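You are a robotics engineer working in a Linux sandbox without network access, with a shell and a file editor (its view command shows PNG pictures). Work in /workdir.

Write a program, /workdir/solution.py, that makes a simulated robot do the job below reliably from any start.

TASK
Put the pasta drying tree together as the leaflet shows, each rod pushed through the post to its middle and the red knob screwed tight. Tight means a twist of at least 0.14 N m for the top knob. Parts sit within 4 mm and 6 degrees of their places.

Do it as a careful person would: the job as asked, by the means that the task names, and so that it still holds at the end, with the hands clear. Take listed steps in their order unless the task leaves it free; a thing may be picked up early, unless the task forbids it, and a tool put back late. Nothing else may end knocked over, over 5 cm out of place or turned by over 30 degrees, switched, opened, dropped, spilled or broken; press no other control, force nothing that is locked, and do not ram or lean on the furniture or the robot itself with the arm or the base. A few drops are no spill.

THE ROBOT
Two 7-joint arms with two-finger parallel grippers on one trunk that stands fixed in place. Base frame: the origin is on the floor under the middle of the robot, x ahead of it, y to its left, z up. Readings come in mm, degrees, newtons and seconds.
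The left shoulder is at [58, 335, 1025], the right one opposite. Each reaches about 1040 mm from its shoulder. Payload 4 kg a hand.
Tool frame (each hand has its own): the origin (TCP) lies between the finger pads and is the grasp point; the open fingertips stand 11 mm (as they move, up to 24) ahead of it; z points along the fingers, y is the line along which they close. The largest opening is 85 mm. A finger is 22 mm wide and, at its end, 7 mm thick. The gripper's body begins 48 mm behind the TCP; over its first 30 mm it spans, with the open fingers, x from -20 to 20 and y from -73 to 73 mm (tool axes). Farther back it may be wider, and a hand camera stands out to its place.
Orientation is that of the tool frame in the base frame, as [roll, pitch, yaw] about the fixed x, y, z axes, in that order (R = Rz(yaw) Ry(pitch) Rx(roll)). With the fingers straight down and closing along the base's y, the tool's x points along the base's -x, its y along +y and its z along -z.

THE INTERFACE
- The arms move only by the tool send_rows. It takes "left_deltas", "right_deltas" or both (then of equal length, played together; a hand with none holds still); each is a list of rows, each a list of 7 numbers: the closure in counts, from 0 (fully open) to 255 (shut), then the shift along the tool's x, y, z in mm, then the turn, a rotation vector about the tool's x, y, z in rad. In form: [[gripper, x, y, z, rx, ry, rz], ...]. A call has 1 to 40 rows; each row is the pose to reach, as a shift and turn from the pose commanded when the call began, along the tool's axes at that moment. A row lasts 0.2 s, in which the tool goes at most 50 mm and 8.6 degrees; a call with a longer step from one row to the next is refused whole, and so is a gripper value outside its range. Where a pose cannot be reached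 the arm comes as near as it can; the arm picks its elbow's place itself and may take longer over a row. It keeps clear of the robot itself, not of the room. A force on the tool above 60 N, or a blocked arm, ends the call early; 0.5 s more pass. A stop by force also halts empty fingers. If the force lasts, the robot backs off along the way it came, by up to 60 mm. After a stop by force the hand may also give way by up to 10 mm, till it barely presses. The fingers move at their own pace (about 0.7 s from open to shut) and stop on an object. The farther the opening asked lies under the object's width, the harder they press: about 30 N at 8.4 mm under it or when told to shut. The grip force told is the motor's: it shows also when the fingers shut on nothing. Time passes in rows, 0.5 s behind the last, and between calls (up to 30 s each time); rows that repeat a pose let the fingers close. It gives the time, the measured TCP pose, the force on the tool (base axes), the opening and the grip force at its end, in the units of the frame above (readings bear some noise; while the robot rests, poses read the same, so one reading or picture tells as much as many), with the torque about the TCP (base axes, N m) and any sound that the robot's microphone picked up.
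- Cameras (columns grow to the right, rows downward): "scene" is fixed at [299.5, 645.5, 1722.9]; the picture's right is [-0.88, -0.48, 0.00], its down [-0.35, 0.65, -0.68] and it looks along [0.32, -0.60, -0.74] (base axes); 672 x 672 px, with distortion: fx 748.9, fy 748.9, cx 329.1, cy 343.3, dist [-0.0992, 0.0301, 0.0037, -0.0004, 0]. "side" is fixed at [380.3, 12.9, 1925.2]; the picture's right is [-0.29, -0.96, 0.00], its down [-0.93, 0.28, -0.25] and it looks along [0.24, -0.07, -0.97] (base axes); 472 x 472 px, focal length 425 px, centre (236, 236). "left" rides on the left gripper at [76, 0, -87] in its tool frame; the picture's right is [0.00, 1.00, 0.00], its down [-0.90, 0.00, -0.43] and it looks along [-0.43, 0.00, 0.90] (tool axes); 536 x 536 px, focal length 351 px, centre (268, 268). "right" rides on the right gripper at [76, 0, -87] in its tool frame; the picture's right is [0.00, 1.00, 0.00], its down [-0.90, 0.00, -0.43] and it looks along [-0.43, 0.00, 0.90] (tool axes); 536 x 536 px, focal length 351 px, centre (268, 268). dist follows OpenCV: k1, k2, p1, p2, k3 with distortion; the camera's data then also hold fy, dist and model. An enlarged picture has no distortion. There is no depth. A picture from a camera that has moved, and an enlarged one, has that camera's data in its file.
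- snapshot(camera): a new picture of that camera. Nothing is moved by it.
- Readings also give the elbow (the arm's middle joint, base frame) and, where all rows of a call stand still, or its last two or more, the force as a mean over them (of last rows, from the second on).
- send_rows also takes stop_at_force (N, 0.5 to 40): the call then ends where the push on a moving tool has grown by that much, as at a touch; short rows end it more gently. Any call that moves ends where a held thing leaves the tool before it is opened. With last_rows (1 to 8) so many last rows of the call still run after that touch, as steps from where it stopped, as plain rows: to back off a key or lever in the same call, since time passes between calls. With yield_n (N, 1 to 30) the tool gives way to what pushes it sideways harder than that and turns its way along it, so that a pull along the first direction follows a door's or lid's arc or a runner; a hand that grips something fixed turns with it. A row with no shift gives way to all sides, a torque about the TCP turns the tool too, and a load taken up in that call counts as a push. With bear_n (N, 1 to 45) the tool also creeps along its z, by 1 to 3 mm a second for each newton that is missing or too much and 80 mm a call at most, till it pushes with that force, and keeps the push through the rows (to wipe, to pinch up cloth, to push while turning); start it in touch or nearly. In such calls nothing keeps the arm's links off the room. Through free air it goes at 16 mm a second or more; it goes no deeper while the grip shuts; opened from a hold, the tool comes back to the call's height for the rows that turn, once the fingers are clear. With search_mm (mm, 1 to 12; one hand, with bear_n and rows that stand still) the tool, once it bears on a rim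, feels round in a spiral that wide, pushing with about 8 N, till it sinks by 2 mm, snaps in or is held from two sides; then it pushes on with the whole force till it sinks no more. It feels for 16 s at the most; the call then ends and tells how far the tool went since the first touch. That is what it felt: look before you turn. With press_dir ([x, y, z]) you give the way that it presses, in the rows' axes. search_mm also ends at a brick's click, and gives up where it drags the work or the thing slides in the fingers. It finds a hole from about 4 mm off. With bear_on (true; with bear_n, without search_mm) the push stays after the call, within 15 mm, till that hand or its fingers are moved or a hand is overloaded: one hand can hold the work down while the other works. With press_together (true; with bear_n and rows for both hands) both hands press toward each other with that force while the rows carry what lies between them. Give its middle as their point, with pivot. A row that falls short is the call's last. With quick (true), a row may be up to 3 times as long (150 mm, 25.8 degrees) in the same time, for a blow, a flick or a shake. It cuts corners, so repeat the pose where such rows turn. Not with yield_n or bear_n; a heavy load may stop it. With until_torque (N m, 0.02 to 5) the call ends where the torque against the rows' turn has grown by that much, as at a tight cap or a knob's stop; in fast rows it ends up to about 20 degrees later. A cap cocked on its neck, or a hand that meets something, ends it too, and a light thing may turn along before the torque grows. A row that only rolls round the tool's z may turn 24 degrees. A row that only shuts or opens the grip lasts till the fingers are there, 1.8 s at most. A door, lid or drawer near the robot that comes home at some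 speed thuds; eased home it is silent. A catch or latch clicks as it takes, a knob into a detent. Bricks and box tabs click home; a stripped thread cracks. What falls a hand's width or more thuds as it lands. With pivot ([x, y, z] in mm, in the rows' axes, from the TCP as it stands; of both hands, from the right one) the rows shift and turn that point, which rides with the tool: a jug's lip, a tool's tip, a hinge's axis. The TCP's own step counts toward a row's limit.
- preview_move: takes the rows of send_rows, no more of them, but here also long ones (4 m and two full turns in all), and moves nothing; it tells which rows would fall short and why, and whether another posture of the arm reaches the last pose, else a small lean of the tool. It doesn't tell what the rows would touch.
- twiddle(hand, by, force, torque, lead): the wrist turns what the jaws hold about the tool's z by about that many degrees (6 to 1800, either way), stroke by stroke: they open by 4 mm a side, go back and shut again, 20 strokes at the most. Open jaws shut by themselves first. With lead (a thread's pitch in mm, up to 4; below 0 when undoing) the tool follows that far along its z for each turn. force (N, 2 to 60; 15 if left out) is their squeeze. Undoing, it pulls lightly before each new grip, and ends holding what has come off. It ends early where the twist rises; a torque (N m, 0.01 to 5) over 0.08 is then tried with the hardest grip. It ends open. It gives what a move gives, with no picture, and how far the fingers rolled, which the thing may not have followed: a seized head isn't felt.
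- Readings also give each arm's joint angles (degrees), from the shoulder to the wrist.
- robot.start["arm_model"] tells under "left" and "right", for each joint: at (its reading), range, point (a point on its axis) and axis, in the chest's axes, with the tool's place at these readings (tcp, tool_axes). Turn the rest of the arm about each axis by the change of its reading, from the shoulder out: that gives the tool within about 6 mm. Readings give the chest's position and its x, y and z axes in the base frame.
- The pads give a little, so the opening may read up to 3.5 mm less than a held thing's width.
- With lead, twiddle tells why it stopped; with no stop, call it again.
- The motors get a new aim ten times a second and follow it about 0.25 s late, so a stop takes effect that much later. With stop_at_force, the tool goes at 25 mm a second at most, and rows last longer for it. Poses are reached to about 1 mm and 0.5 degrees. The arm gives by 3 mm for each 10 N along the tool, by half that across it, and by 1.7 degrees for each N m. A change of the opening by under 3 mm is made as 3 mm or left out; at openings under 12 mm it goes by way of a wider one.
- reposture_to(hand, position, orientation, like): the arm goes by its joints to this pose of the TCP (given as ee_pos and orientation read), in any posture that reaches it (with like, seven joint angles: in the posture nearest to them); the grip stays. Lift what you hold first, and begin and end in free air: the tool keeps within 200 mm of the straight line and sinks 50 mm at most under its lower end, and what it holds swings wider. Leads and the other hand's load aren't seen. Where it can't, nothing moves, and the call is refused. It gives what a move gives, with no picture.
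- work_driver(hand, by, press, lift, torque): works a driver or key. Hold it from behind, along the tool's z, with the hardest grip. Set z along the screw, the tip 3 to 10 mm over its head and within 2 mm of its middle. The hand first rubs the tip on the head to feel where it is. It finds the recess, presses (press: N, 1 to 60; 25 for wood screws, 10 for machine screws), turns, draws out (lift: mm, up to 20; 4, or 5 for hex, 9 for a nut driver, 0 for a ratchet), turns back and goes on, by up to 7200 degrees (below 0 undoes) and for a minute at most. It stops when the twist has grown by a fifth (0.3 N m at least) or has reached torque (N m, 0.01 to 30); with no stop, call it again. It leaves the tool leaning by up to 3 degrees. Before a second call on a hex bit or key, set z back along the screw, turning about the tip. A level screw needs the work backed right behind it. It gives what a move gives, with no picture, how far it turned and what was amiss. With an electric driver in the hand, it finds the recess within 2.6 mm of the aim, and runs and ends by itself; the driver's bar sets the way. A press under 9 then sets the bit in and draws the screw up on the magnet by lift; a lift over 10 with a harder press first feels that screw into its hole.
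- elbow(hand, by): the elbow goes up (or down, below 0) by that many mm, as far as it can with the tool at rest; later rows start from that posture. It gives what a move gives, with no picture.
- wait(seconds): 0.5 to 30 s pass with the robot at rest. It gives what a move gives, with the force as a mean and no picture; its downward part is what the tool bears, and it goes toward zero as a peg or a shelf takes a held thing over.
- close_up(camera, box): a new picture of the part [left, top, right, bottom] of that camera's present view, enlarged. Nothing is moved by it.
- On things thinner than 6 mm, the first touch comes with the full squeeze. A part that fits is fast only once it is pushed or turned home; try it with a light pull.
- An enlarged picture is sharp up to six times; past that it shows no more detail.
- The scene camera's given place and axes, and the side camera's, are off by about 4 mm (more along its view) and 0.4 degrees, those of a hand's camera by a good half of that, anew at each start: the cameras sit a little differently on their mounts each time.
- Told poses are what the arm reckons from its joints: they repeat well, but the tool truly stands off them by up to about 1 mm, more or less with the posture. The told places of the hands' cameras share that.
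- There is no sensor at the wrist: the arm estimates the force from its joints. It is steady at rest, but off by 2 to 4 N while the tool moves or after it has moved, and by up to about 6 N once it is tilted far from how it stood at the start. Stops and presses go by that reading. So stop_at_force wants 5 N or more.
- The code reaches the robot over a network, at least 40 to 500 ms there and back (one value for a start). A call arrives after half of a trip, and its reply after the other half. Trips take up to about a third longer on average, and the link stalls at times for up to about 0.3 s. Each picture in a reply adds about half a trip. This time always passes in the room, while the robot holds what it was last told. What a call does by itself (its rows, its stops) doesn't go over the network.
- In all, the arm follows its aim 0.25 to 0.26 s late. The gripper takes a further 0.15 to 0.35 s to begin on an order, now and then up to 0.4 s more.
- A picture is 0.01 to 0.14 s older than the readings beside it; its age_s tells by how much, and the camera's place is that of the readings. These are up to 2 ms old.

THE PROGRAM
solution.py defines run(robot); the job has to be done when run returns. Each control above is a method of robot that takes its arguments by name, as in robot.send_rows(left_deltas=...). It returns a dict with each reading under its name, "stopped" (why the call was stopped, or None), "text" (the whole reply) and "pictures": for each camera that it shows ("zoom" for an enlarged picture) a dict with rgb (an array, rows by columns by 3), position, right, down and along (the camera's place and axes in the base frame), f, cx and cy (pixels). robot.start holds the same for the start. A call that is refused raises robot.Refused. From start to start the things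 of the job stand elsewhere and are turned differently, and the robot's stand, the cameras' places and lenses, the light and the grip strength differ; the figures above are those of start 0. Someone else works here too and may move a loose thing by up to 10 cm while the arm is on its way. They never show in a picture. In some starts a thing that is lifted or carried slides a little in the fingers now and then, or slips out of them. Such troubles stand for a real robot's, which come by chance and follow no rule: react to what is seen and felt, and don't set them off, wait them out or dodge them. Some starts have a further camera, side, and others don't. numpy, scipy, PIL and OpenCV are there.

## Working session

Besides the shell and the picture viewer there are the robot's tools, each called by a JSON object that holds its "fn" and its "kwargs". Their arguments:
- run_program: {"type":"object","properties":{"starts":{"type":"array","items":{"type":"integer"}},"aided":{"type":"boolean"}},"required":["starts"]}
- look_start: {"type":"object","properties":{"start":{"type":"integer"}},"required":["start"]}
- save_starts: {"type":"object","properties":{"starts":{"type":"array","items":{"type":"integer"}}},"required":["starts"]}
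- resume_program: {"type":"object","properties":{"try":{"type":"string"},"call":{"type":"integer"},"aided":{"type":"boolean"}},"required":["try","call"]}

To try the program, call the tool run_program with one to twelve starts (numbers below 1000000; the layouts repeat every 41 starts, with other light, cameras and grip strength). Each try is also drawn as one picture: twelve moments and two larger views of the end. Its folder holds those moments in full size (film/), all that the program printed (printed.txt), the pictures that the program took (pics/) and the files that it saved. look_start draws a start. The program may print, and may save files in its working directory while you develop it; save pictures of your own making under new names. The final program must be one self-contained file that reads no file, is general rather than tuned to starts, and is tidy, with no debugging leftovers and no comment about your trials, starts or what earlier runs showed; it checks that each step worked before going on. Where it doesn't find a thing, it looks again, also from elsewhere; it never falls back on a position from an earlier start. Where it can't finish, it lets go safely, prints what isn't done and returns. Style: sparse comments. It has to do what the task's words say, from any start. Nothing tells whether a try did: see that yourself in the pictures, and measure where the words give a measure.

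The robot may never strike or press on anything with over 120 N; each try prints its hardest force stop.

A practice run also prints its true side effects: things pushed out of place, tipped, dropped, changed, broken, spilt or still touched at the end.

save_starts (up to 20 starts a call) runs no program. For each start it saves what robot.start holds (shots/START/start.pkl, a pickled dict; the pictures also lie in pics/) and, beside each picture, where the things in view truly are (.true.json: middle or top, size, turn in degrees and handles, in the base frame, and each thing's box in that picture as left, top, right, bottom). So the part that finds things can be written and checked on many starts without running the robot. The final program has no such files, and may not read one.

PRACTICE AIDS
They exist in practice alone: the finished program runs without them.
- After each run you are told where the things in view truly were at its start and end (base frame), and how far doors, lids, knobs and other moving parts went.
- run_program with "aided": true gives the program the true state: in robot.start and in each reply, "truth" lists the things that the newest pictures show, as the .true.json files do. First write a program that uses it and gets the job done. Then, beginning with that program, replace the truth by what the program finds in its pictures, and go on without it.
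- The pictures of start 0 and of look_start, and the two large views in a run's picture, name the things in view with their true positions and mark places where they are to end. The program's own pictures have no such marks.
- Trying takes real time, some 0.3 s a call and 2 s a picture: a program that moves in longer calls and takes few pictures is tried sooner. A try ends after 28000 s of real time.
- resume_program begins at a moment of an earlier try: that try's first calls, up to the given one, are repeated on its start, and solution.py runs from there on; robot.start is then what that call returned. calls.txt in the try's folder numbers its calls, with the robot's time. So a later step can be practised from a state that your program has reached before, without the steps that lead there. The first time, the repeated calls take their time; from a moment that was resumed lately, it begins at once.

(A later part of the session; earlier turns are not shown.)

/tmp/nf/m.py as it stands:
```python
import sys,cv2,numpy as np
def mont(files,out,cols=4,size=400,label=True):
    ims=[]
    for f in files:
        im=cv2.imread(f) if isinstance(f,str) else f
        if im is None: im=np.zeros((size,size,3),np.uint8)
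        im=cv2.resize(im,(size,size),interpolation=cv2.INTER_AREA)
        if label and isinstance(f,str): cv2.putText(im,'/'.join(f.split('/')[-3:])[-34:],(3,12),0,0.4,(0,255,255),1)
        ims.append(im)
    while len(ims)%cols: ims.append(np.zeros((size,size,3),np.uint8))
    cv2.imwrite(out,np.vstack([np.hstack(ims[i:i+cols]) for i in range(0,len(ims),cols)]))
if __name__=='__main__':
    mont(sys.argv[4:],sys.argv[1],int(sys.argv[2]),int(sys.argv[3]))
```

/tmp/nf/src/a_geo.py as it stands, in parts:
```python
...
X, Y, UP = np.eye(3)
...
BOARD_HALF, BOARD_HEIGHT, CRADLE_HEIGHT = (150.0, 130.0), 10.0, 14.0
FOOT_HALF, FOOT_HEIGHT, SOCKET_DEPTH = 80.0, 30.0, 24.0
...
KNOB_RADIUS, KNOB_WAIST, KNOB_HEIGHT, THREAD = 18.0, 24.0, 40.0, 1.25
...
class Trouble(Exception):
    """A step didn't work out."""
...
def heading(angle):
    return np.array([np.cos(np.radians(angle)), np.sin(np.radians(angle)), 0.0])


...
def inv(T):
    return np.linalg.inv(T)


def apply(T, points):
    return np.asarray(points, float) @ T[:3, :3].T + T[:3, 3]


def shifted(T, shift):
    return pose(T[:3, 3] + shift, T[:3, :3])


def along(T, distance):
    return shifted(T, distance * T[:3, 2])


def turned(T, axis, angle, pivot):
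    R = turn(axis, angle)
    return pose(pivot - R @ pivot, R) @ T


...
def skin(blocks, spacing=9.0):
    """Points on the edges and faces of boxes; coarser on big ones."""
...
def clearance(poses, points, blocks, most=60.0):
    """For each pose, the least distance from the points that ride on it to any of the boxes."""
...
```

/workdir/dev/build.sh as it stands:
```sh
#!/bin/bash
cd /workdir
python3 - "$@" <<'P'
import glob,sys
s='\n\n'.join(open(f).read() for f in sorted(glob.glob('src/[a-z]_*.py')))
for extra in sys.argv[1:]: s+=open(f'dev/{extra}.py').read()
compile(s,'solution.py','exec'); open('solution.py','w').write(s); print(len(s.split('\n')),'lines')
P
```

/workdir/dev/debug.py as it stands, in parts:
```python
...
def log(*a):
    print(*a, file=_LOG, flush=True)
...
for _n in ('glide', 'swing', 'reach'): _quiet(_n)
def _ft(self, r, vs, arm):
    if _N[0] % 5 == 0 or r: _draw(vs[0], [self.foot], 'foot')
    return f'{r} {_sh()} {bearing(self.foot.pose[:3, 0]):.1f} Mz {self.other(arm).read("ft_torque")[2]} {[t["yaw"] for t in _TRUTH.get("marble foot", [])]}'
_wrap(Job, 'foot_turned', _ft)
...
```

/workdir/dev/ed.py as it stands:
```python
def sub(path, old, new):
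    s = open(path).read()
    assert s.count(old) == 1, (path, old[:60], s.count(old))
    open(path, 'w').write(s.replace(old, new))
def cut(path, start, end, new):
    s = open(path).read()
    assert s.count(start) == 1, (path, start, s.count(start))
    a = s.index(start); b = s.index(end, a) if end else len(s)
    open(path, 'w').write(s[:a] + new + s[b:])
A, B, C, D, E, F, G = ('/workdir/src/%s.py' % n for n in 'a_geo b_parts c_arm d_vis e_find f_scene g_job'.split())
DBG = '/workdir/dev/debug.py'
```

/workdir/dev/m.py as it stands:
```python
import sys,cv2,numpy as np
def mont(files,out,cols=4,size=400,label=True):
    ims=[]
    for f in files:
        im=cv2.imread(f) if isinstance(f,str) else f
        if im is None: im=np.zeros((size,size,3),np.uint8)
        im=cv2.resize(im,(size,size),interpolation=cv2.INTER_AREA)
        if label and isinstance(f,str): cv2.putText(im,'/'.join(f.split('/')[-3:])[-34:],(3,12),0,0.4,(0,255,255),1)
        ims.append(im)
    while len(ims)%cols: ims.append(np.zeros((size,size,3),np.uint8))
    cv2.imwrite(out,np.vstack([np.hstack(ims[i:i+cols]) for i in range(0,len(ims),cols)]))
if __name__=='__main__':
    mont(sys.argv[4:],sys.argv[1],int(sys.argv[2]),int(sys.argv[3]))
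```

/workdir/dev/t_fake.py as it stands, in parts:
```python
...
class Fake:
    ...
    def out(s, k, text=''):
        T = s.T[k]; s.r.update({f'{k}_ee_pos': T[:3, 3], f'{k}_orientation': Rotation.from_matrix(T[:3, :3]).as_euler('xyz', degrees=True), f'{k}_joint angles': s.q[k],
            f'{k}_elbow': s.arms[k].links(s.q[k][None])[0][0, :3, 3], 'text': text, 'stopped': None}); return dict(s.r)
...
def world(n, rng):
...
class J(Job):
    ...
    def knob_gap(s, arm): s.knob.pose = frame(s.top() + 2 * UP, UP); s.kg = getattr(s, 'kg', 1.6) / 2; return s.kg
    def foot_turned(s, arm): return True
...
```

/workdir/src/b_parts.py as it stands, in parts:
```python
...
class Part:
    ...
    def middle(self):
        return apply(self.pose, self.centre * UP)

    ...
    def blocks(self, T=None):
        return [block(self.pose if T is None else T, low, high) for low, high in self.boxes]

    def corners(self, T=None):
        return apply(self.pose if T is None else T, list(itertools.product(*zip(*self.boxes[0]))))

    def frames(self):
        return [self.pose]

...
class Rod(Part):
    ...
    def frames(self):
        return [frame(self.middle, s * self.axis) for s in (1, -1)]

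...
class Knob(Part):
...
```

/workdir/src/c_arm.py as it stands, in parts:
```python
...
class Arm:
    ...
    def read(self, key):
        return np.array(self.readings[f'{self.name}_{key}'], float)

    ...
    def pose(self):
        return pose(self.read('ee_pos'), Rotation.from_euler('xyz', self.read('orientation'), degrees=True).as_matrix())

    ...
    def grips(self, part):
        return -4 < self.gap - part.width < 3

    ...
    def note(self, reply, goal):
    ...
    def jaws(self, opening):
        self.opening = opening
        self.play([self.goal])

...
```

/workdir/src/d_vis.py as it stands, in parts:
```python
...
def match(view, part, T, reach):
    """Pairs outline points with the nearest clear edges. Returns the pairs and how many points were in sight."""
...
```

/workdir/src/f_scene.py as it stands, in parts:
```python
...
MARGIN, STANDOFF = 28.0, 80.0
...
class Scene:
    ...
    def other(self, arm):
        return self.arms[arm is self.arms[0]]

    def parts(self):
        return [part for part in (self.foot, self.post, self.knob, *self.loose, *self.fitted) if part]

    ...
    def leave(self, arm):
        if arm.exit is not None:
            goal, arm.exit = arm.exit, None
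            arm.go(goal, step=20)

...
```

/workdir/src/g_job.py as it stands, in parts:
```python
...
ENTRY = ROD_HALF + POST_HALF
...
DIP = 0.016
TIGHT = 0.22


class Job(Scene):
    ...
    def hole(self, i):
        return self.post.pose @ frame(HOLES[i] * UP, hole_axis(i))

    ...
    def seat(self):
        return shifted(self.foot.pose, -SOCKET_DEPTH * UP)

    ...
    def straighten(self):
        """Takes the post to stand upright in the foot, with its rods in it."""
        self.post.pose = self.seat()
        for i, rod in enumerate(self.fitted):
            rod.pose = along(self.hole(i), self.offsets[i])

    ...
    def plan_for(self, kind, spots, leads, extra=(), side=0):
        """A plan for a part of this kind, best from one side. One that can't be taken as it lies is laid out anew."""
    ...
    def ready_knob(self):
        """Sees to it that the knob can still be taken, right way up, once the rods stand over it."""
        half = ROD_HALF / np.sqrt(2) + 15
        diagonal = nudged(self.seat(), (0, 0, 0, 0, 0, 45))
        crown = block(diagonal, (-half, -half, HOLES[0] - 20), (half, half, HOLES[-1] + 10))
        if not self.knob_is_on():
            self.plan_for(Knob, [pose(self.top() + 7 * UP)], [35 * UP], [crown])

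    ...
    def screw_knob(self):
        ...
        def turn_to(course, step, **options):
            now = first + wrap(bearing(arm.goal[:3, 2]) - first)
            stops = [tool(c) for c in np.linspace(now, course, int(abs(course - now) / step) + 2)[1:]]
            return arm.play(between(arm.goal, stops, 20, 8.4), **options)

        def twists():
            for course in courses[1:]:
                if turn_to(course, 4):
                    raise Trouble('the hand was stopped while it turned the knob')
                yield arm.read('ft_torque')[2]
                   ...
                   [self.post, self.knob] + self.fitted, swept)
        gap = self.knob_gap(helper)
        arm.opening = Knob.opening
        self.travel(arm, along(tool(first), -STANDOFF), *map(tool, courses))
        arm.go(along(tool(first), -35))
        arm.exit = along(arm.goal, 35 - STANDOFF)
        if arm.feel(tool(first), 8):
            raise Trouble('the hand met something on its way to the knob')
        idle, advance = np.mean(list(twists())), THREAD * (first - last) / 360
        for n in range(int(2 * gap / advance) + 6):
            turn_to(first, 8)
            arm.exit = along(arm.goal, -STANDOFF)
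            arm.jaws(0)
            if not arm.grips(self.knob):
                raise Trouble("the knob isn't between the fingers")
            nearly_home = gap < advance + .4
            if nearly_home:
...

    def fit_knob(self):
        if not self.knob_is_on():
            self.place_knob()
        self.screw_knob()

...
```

```bash
cd /workdir/dev && python3 - <<'P'
from ed import *
sub(G, "TIGHT = 0.22\n", "TIGHT = 0.15\n")
cut(G, "        idle, advance = np.mean(list(twists()))", "    def fit_knob(self):", '''        idle, advance, efforts = np.mean(list(twists())), THREAD * (first - last) / 360, []
        for n in range(int(2 * gap / advance) + 8):
            turn_to(first, 8)
            arm.exit = along(arm.goal, -STANDOFF)
            arm.jaws(0)
            if not arm.grips(self.knob):
                raise Trouble("the knob isn't between the fingers")
            stopped = False
            if gap < .8:
                felt = list(itertools.takewhile(lambda _: not self.foot_turned(helper), twists()))
                efforts.append(np.mean(felt) - idle if len(felt) == len(courses) - 1 else np.inf)
            else:
                stopped = turn_to(last, 7, until_torque=.45)
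            arm.jaws(Knob.opening - 4)
            arm.exit = along(arm.goal, -STANDOFF)
            gap = self.knob_gap(helper) if stopped or n % 4 == 0 or gap < 1.5 else gap - advance
            # The twist readings are rough: the weaker they are, the more strokes have to bear them out.
            if sum(efforts[-4:]) > 4 * TIGHT:
                return self.leave(arm)
        raise Trouble("the knob doesn't come tight")

''')
sub(DBG, '''Mz {self.other(arm).read("ft_torque")[2]} ''', '''Mz {self.other(arm).read("ft_torque")[2]} lag {_lag(self.other(arm)):.2f} N {self.other(arm).read("finger_force")} ''')
sub(DBG, "def _ft(self, r, vs, arm):", '''def _lag(arm): return np.degrees(Rotation.from_matrix(arm.pose[:3, :3] @ arm.goal[:3, :3].T).as_rotvec())[2]
_play = Arm.play
def play(self, poses, **o):
    r = _play(self, poses, **o)
    if self.opening == Knob.opening and 2 <= len(poses) <= 4 and not o and self.goal[2, 3] > 1000: log('idle', self.read('ft_torque')[2], f'{_lag(self):.2f}')
    return r
Arm.play = play
def _ft(self, r, vs, arm):''')
P
cat > sum.sh <<'P'
#!/bin/bash
for d in "$@"; do echo == $d gauges $(awk '/^gauge/{n++} /^(thread_rod|stand_post|place_knob)/{printf "%d ", n; n=0}' $d/log.txt) shifts $(grep ^shift_rod $d/log.txt | awk '{printf "%s ", $NF}') refused $(grep -c REFUSED $d/log.txt) footturn $(grep -c 'foot_turned.*True' $d/log.txt) blind $(grep -c 'foot_turned.*\[\[[0-5]\?[0-9]\]\]' $d/log.txt)
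grep -E '^!!|^lay_out' $d/log.txt | cut -c1-150
awk '/^idle/{a+=$2; b+=$3; k++} /^foot_turned/{for(i=1;i<=NF;i++) {if($i=="Mz") s+=$(i+1); if($i=="lag") l+=$(i+1); if($i=="N") N=$(i+1)}; n++} /^knob_gap/{ if(n) {match($0,/\]\] [-0-9.e]+/); g=substr($0,RSTART+3,5); match($0,/1016.0\], [-0-9.]+/); y=substr($0,RSTART+9,RLENGTH-9); printf "%.2f/%.2f g%s y%s | ", s/n-a/(k+1e-9), (l/n-b/(k+1e-9))/1.7, g, y}; s=0;n=0;l=0} END{print "N", N, k}' $d/log.txt
done
P
./build.sh debug; python3 t_fake.py 0 7 11 14 15 2>&1 | cut -c1-200
```

```text
2068 lines
7 [719.  58.] 56 t 724 cpu 17 {'bend': 111, 'preview': 71, 'nomove': 3, 'rows': 189, 'short': 0} []
11 [ 652. -100.] 69 t 739 cpu 24 {'bend': 116, 'preview': 76, 'nomove': 2, 'rows': 190, 'short': 0} []
14 [667.  67.] 89 t 689 cpu 11 {'bend': 104, 'preview': 62, 'nomove': 1, 'rows': 175, 'short': 0} []
15 [654. -17.] 86 t 756 cpu 24 {'bend': 120, 'preview': 71, 'nomove': 2, 'rows': 186, 'short': 0} []
```

{"fn": "run_program", "kwargs": {"starts": [57,58,59,60], "aided": true}}

```text
start 57: the program ran to its end; ended at 571 s after 239 calls; force stops 0; side effects: none; picture: runs/030_start57/film.png
truly, at the start (base frame, mm): marble foot middle [700.0, 48.0, 755.0], turned 75.0 degrees; drilled post middle [679.0, 220.0, 766.0], turned -99.0 degrees; drying rod middle [710.0, 421.0, 769.0], turned -99.0 degrees; drying rod middle [703.0, 377.0, 769.0], turned -99.0 degrees; drying rod middle [696.0, 332.0, 769.0], turned -99.0 degrees; drying rod middle [688.0, 288.0, 769.0], turned -99.0 degrees; drying rod middle [698.0, -344.0, 769.0], turned -92.0 degrees; drying rod middle [699.0, -299.0, 769.0], turned -92.0 degrees; drying rod middle [700.0, -254.0, 769.0], turned -92.0 degrees; drying rod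 middle [702.0, -209.0, 769.0], turned -92.0 degrees; top knob middle [638.0, -128.0, 770.0], turned 39.0 degrees; rod board middle [701.0, -239.0, 755.0], turned -92.0 degrees; post board middle [693.0, 317.0, 755.0], turned -99.0 degrees
truly, at the end (base frame, mm): marble foot middle [700.0, 48.0, 755.0], turned 75.0 degrees; drilled post middle [686.0, 249.0, 766.0], turned -102.0 degrees; drying rod middle [710.0, 421.0, 769.0], turned -99.0 degrees; drying rod middle [703.0, 377.0, 769.0], turned -99.0 degrees; drying rod middle [696.0, 332.0, 769.0], turned -99.0 degrees; drying rod middle [688.0, 288.0, 769.0], turned -99.0 degrees; drying rod middle [698.0, -344.0, 769.0], turned -92.0 degrees; drying rod middle [699.0, -299.0, 769.0], turned -92.0 degrees; drying rod middle [700.0, -254.0, 769.0], turned -92.0 degrees; drying rod middle [702.0, -209.0, 769.0], turned -92.0 degrees; top knob middle [638.0, -128.0, 770.0], turned 39.0 degrees; post board middle [693.0, 317.0, 755.0], turned -99.0 degrees
stand the post: the left hand met something on its way to the post
stand the post: the post can't be taken the right way
stand the post: the post can't be taken the right way
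stand the post: the post can't be taken the right way
stand the post: the post can't be taken the right way
stand the post: the post can't be taken the right way
stand the post: the post can't be taken the right way
Not done: stand the post, fit rod 1, fit rod 2, fit rod 3, fit rod 4, fit rod 5, fit rod 6, fit rod 7, fit rod 8, screw the knob on, check the rods, clear the hands
time 571.1 calls 239 cpu 166 MB 355

start 58: the program ran to its end; ended at 1106 s after 607 calls; force stops 0; side effects: none; picture: runs/030_start58/film.png
truly, at the start (base frame, mm): marble foot middle [729.0, -111.0, 755.0], turned 111.0 degrees; drilled post middle [705.0, 110.0, 766.0], turned -85.0 degrees; drying rod middle [685.0, 312.0, 769.0], turned -85.0 degrees; drying rod middle [689.0, 267.0, 769.0], turned -85.0 degrees; drying rod middle [694.0, 222.0, 769.0], turned -85.0 degrees; drying rod middle [698.0, 177.0, 769.0], turned -85.0 degrees; drying rod middle [681.0, -498.0, 769.0], turned -86.0 degrees; drying rod middle [678.0, -453.0, 769.0], turned -86.0 degrees; drying rod middle [675.0, -408.0, 769.0], turned -86.0 degrees; drying rod middle [672.0, -363.0, 769.0], turned -86.0 degrees; top knob middle [562.0, -287.0, 770.0], turned 124.0 degrees; rod board middle [674.0, -393.0, 755.0], turned -86.0 degrees
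truly, at the end (base frame, mm): marble foot middle [729.0, -111.0, 755.0], turned 111.0 degrees; drilled post middle [729.0, -111.0, 877.0], turned -159.0 degrees; drying rod middle [729.0, -111.0, 970.0], turned -160.0 degrees; drying rod middle [728.0, -110.0, 930.0], turned -160.0 degrees; drying rod middle [728.0, -109.0, 890.0], turned -160.0 degrees; drying rod middle [728.0, -110.0, 850.0], turned -161.0 degrees; drying rod middle [727.0, -111.0, 830.0], turned -69.0 degrees; drying rod middle [728.0, -111.0, 870.0], turned -70.0 degrees; drying rod middle [728.0, -111.0, 950.0], turned -69.0 degrees; drying rod middle [727.0, -111.0, 910.0], turned -69.0 degrees; top knob middle [729.0, -111.0, 1016.0], turned 123.0 degrees; rod board middle [674.0, -393.0, 755.0], turned -86.0 degrees
The tree is put together.
time 1105.7 calls 607 cpu 43 MB 319

start 59: the program ran to its end; ended at 997 s after 547 calls; force stops 0; side effects: none; picture: runs/030_start59/film.png
truly, at the start (base frame, mm): marble foot middle [686.0, 57.0, 755.0], turned -69.0 degrees; drilled post middle [682.0, 214.0, 766.0], turned -89.0 degrees; drying rod middle [678.0, 417.0, 769.0], turned -89.0 degrees; drying rod middle [679.0, 372.0, 769.0], turned -89.0 degrees; drying rod middle [680.0, 327.0, 769.0], turned -89.0 degrees; drying rod middle [680.0, 282.0, 769.0], turned -89.0 degrees; drying rod middle [674.0, -354.0, 769.0], turned -92.0 degrees; drying rod middle [675.0, -309.0, 769.0], turned -92.0 degrees; drying rod middle [676.0, -264.0, 769.0], turned -92.0 degrees; drying rod middle [677.0, -219.0, 769.0], turned -92.0 degrees; top knob middle [746.0, -144.0, 770.0], turned -97.0 degrees; rod board middle [677.0, -249.0, 755.0], turned -92.0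 degrees
truly, at the end (base frame, mm): marble foot middle [686.0, 57.0, 755.0], turned -69.0 degrees; drilled post middle [686.0, 57.0, 877.0], turned -160.0 degrees; drying rod middle [685.0, 59.0, 930.0], turned -160.0 degrees; drying rod middle [686.0, 57.0, 970.0], turned -160.0 degrees; drying rod middle [685.0, 59.0, 890.0], turned -160.0 degrees; drying rod middle [686.0, 58.0, 850.0], turned -161.0 degrees; drying rod middle [686.0, 57.0, 950.0], turned -70.0 degrees; drying rod middle [685.0, 56.0, 910.0], turned -70.0 degrees; drying rod middle [684.0, 56.0, 870.0], turned -70.0 degrees; drying rod middle [685.0, 56.0, 830.0], turned -70.0 degrees; top knob middle [686.0, 57.0, 1016.0], turned -98.0 degrees; post board middle [680.0, 312.0, 755.0], turned -89.0 degrees
The tree is put together.
time 997.0 calls 547 cpu 40 MB 312

start 60: the program ran to its end; ended at 1036 s after 551 calls; force stops 0; side effects: none; picture: runs/030_start60/film.png
truly, at the start (base frame, mm): marble foot middle [650.0, -146.0, 755.0], turned 62.0 degrees; drilled post middle [676.0, 13.0, 766.0], turned -89.0 degrees; drying rod middle [672.0, 216.0, 769.0], turned -89.0 degrees; drying rod middle [673.0, 171.0, 769.0], turned -89.0 degrees; drying rod middle [673.0, 126.0, 769.0], turned -89.0 degrees; drying rod middle [674.0, 81.0, 769.0], turned -89.0 degrees; drying rod middle [683.0, -566.0, 769.0], turned -95.0 degrees; drying rod middle [688.0, -521.0, 769.0], turned -95.0 degrees; drying rod middle [692.0, -476.0, 769.0], turned -95.0 degrees; drying rod middle [696.0, -432.0, 769.0], turned -95.0 degrees; top knob middle [632.0, -339.0, 770.0], turned 70.0 degrees; post board middle [674.0, 111.0, 755.0], turned -89.0 degrees; rod board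 middle [693.0, -461.0, 755.0], turned -95.0 degrees
truly, at the end (base frame, mm): marble foot middle [650.0, -146.0, 755.0], turned 60.0 degrees; drilled post middle [650.0, -146.0, 877.0], turned -31.0 degrees; drying rod middle [648.0, -145.0, 950.0], turned -122.0 degrees; drying rod middle [649.0, -146.0, 910.0], turned -122.0 degrees; drying rod middle [649.0, -146.0, 870.0], turned -122.0 degrees; drying rod middle [649.0, -146.0, 830.0], turned -122.0 degrees; drying rod middle [649.0, -147.0, 850.0], turned -32.0 degrees; drying rod middle [650.0, -145.0, 890.0], turned -32.0 degrees; drying rod middle [650.0, -146.0, 930.0], turned -31.0 degrees; drying rod middle [650.0, -146.0, 970.0], turned -31.0 degrees; top knob middle [650.0, -146.0, 1016.0], turned 68.0 degrees; rod board middle [693.0, -461.0, 755.0], turned -95.0 degrees
The tree is put together.
time 1035.4 calls 551 cpu 41 MB 312
```

```bash
cd /workdir && dev/sum.sh runs/030*; awk '/^prepare/{f=1} f' runs/030_start57/log.txt | grep -v '^watch\| repo ' | head -24 | cut -c1-330; grep ^identify runs/030_start57/log.txt | head -1; ls runs/030_start57 | tr '\n' ' '; python3 dev/m.py /tmp/a.png 3 520 runs/030_start57/v001*.jpg runs/030_start57/v00[89]*.jpg runs/030_start57/v01[0-2]*.jpg
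```

```text
== runs/030_start57 gauges shifts refused 0 footturn 0 blind 0
!! grasp call 73 t=163.9: the left hand met something on its way to the post
!! stand_post call 73 t=163.9: the left hand met something on its way to the post
lay_out call 90 t=195.4 cpu 0.2 
!! plan_for call 90 t=195.4: the post can't be taken the right way
!! stand_post call 90 t=195.4: the post can't be taken the right way
lay_out call 106 t=238.4 cpu 0.2 
!! plan_for call 106 t=238.4: the post can't be taken the right way
!! stand_post call 106 t=238.4: the post can't be taken the right way
lay_out call 137 t=310.1 cpu 0.2 
!! plan_for call 137 t=310.1: the post can't be taken the right way
!! stand_post call 137 t=310.1: the post can't be taken the right way
lay_out call 165 t=377.4 cpu 0.2 
!! plan_for call 165 t=377.4: the post can't be taken the right way
!! stand_post call 165 t=377.4: the post can't be taken the right way
lay_out call 193 t=444.2 cpu 0.2 
!! plan_for call 193 t=444.2: the post can't be taken the right way
!! stand_post call 193 t=444.2: the post can't be taken the right way
lay_out call 235 t=537.0 cpu 0.2 
!! plan_for call 235 t=537.0: the post can't be taken the right way
!! stand_post call 235 t=537.0: the post can't be taken the right way
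N  
== runs/030_start58 gauges 2 1 1 1 1 1 1 1 1 2 shifts 3 6 3 3 refused 0 footturn 0 blind 0
0.02/0.07 g0.528 y | 0.00/0.08 g0.065 y-171.0 | 0.12/0.24 g-0.21 y124.0 | 0.38/0.51 g0.045 y123.0 | 0.39/0.58 g-0.22 y123.0 | N 33.6 10
== runs/030_start59 gauges 2 1 1 1 1 4 1 1 1 2 shifts 7 refused 1 footturn 0 blind 0
0.13/0.13 g0.844 y-73.0 | 0.52/0.56 g0.286 y-98.0 | N 39.5 10
== runs/030_start60 gauges 2 1 1 1 1 1 1 3 1 2 shifts 6 refused 0 footturn 0 blind 0
0.06/0.04 g0.398 y73.0 | 0.47/0.45 g0.201 y69.0 | 0.54/0.48 g0.345 y68.0 | N 37.3 10
prepare call 66 t=150.1 cpu 26.3 
plan_for call 66 t=150.1 cpu 0.0 right Hold(height=24.0, pitch=55, sink=12.0, rise=0.0) cost -56 at [ 637.7 -127.   772. ] pick 105/55 place 75/55 roll 0
plan_for call 66 t=150.1 cpu 0.0 left Hold(height=115, pitch=0, sink=12.0, rise=0.0) cost -38 at [672.9 220.5 766. ] pick 106/89 place -15/-0 roll 0
  73 send l [662.9, 222.0, 801.1] F [-2.1, -2.3, 1.4] M [0.29, -0.19, 0.14] 58.5 [10 54  0 66  0 60 -1] stopped in row 6 (left hand): the force on the tool changed by as much as was asked; the commanded pose now lies on the row's line, as far along as the tool got 
!! grasp call 73 t=163.9: the left hand met something on its way to the post
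!! stand_post call 73 t=163.9: the left hand met something on its way to the post
let_go call 74 t=165.7 cpu 0.0 
identify call 90 t=195.4 cpu 10.9 True foot [700.3  47.1 770. ] 75 post [681.  249.7 766. ] standing False loose 8 odd [] fitted 0 knob (array([ 637.7, -127. ,  772. ]), 0, array([-0.3,  1. ,  0. ]))
lay_out call 90 t=195.4 cpu 0.2 
!! plan_for call 90 t=195.4: the post can't be taken the right way
!! stand_post call 90 t=195.4: the post can't be taken the right way
let_go call 90 t=195.4 cpu 0.0 
identify call 106 t=238.4 cpu 11.7 True foot [700.3  47.3 770. ] 75 post [681.  249.8 766. ] standing False loose 8 odd [] fitted 0 knob (array([ 637.7, -127. ,  772. ]), 0, array([-0.3,  1. ,  0. ]))
lay_out call 106 t=238.4 cpu 0.2 
!! plan_for call 106 t=238.4: the post can't be taken the right way
!! stand_post call 106 t=238.4: the post can't be taken the right way
let_go call 106 t=238.4 cpu 0.0 
identify call 137 t=310.1 cpu 23.1 True foot [700.3  47.2 770. ] 75 post [680.9 250.  766. ] standing False loose 8 odd [] fitted 0 knob (array([ 637.7, -127. ,  772. ]), 0, array([-0.3,  1. ,  0. ]))
lay_out call 137 t=310.1 cpu 0.2 
!! plan_for call 137 t=310.1: the post can't be taken the right way
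!! stand_post call 137 t=310.1: the post can't be taken the right way
let_go call 137 t=310.1 cpu 0.0 
identify call 165 t=377.4 cpu 22.6 True foot [700.2  47.3 770. ] 75 post [680.9 249.9 766. ] standing False loose 8 odd [] fitted 0 knob (array([ 637.7, -127. ,  772. ]), 0, array([-0.3,  1. ,  0. ]))
lay_out call 165 t=377.4 cpu 0.2 
identify call 66 t=150.1 cpu 20.1 True foot [700.3  47.  770. ] 75 post [672.9 220.5 766. ] standing False loose 8 odd [] fitted 0 knob (array([ 637.7, -127. ,  772. ]), 0, array([-0.3,  1. ,  0. ]))
calls.txt film film.png log.txt pics printed.txt solution.py v001_survey.jpg v002_survey.jpg v003_survey.jpg v004_survey.jpg v005_knob.jpg v006_knob.jpg v007_knob.jpg v008_grasp.jpg v009_survey.jpg v010_survey.jpg v011_survey.jpg v012_survey.jpg v013_survey.jpg v014_survey.jpg v015_survey.jpg v016_survey.jpg v017_survey.jpg v018_survey.jpg v019_survey.jpg v020_survey.jpg v021_survey.jpg v022_survey.jpg v023_survey.jpg v024_survey.jpg v025_survey.jpg v026_survey.jpg v027_survey.jpg v028_survey.jpg v029_survey.jpg v030_survey.jpg v031_survey.jpg v032_survey.jpg v033_survey.jpg v034_survey.jpg v035_survey.jpg v036_survey.jpg v037_survey.jpg v038_survey.jpg v039_survey.jpg v040_survey.jpg v041_survey.jpg v042_survey.jpg v043_survey.jpg v044_survey.jpg v045_survey.jpg v046_survey.jpg v047_survey.jpg v048_survey.jpg v049_survey.jpg v050_survey.jpg v051_survey.jpg v052_survey.jpg 
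```

View /tmp/a.png

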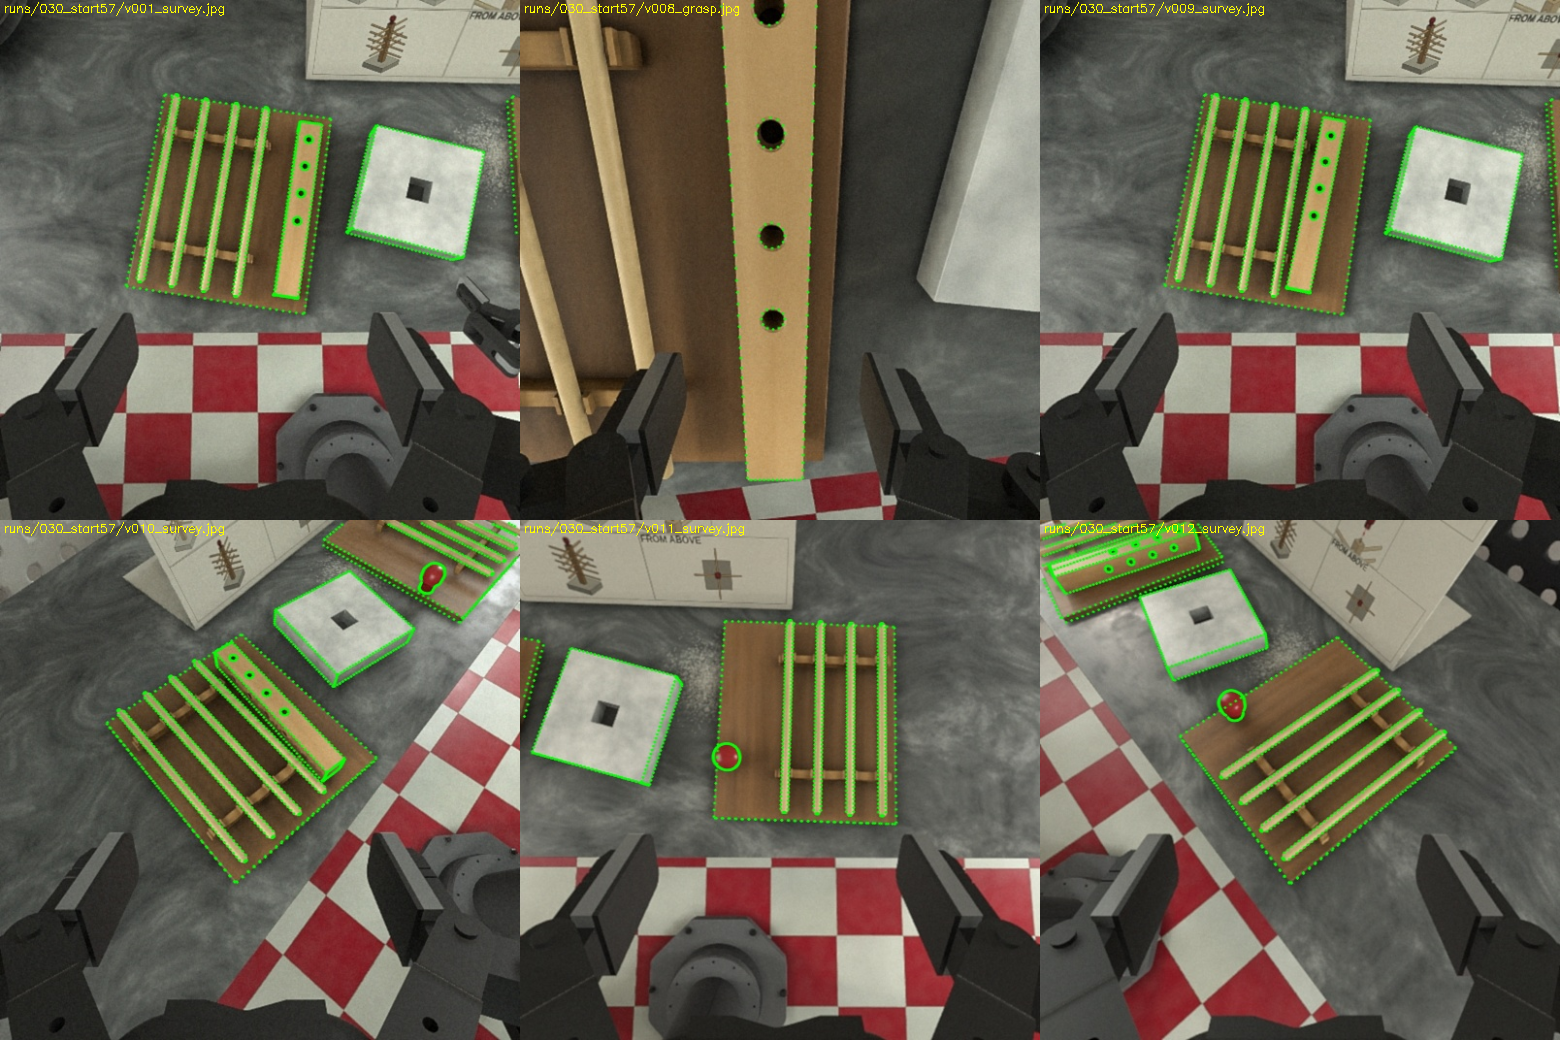

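```bash
cd /workdir/dev && cat > t_moved.py <<'P'
import sys
src=open('t_fake.py').read().split('for n in map(int')[0]
exec(src)
class J3(J):
    def bring(s, plan): s.note.append('lay'); plan.part.pose = plan.place @ plan.grip
    def set_down(s, *a): pass
    def survey(s, *a): s.knob = s.W[4]
what = sys.argv[1]; bad = 0; N = 0; tally = collections.Counter()
for k in range(int(sys.argv[2]), int(sys.argv[3])):
    rng = np.random.default_rng(k); n = k % 20
    r = Fake(n); job = J3(r); W = job.W = list(world(n, rng)); job.note = []; t0 = time.process_time()
    job.foot, job.boards, job.loose, job.post, job.knob = W[0], W[1], list(W[2]), W[3], W[4]; job.unseen = []
    part = {'post': W[3], 'knob': W[4], 'rod': W[2][rng.integers(8)]}[what]; T0 = part.pose
    things = [b for t in job.parts() if t is not part for b in t.blocks()] + [b for t in W[1] for b in t.blocks()[1:]]
    for _ in range(3000):
        part.pose = T0
        part.pose = shifted(turned(T0, UP, rng.uniform(-20, 20), part.middle), heading(rng.uniform(0, 360)) * rng.uniform(25, 100))
        over = any((np.abs(apply(inv(b.pose), part.middle)[:2]) < np.array(BOARD_HALF) - 3).all() for b in W[1])
        part.pose = shifted(part.pose, (740 + 10 * over + .01 - part.corners()[:, 2].min()) * UP)
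        if part.middle[0] > 570 and clearance([part.pose], skin(part.blocks(pose()), 4), things + [b.blocks()[0] for b in W[1]] * (not over))[0] > 1: break
    else: continue
    N += 1
    try:
        if what == 'post': p = job.plan_for(Post, [job.seat()], [(SOCKET_DEPTH + 35) * UP])
        elif what == 'knob': job.ready_knob(); p = None
        else:
            job.standing = True; job.straighten(); job.loose = [part]; i = int(rng.integers(8)); job.fitted = [Rod(job.hole(j)) for j in range(i)]
            ways = Rod(job.hole(i)).frames(); p = job.plan_for(Rod, ways, [-(ENTRY + 30) * way[:3, 2] for way in ways])
        tally[(len(job.note), p and tuple(p.hold), p and getattr(p, 'opening', 0))] += 1
    except Trouble as e:
        bad += 1; print(k, n, (part.middle - W[0].middle).round(), 'moved', (part.pose - T0)[:3, 3].round(), 'gap', clearance([part.pose], skin(part.blocks(pose()), 4), things).round(), job.note, e, f'cpu {time.process_time() - t0:.0f}', flush=True)
print('bad', bad, 'of', N); print(tally.most_common())
P
(python3 t_moved.py post 0 200 | tail -5 &  python3 t_moved.py rod 0 100 | tail -8; wait); python3 t_moved.py knob 0 120 | tail
```

```text
184 4 [-74.  96. -14.] moved [ -16. -116.  -10.] gap [1.] [] the post can't be taken the right way cpu 0
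186 6 [106. 123. -14.] moved [ 66. -59. -10.] gap [4.] [] the post can't be taken the right way cpu 0
188 8 [-52. 189.  -4.] moved [-77.  48.   0.] gap [2.] [] the post can't be taken the right way cpu 0
bad 28 of 200
[((0, (115, 0, 12.0, 0.0), 0), 107), ((0, (100, 0, 12.0, 0.0), 0), 34), ((0, (125, -8, 12.0, 0.0), 0), 17), ((1, (115, 0, 12.0, 0.0), 0), 6), ((0, (170, 180, 12.0, 0.0), 0), 5), ((1, (125, -8, 12.0, 0.0), 0), 2), ((1, (100, 0, 12.0, 0.0), 0), 1)]
78 18 [-69. 392. -25.] moved [-62.  77. -24.] gap [11.] [] the rod can't be taken the right way cpu 2
82 2 [  21. -431.  -25.] moved [ 30. -87. -24.] gap [10.] [] the rod can't be taken the right way cpu 2
86 6 [ 22. 430. -25.] moved [-30.  88. -24.] gap [11.] [] the rod can't be taken the right way cpu 2
90 10 [-105.  450.  -25.] moved [-67.  38. -24.] gap [18.] [] the rod can't be taken the right way cpu 2
95 15 [ 91. 427. -25.] moved [ 44.  71. -24.] gap [50.] [] the rod can't be taken the right way cpu 2
98 18 [ -36. -451.  -25.] moved [-25. -85. -24.] gap [13.] [] the rod can't be taken the right way cpu 2
bad 24 of 100
[((0, (-45, -38, 12, 13), 0), 30), ((0, (-45, -24, 12, 13), 0), 26), ((0, (-72, -24, 12, 13), 0), 6), ((0, (-100, -38, 12, 13), 0), 3), ((0, (-72, -24, 12, 7), 0), 2), ((1, (-45, -38, 12, 13), 0), 2), ((0, (-65, -50, 12, 13), 0), 2), ((0, (-45, -50, 12, 13), 0), 2), ((1, (-45, -24, 12, 13), 0), 1), ((0, (-72, -24, 12, 0), 0), 1), ((0, (-65, -38, 12, 13), 0), 1)]
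bad 0 of 120
[((0, None, None), 101), ((1, None, None), 19)]
```

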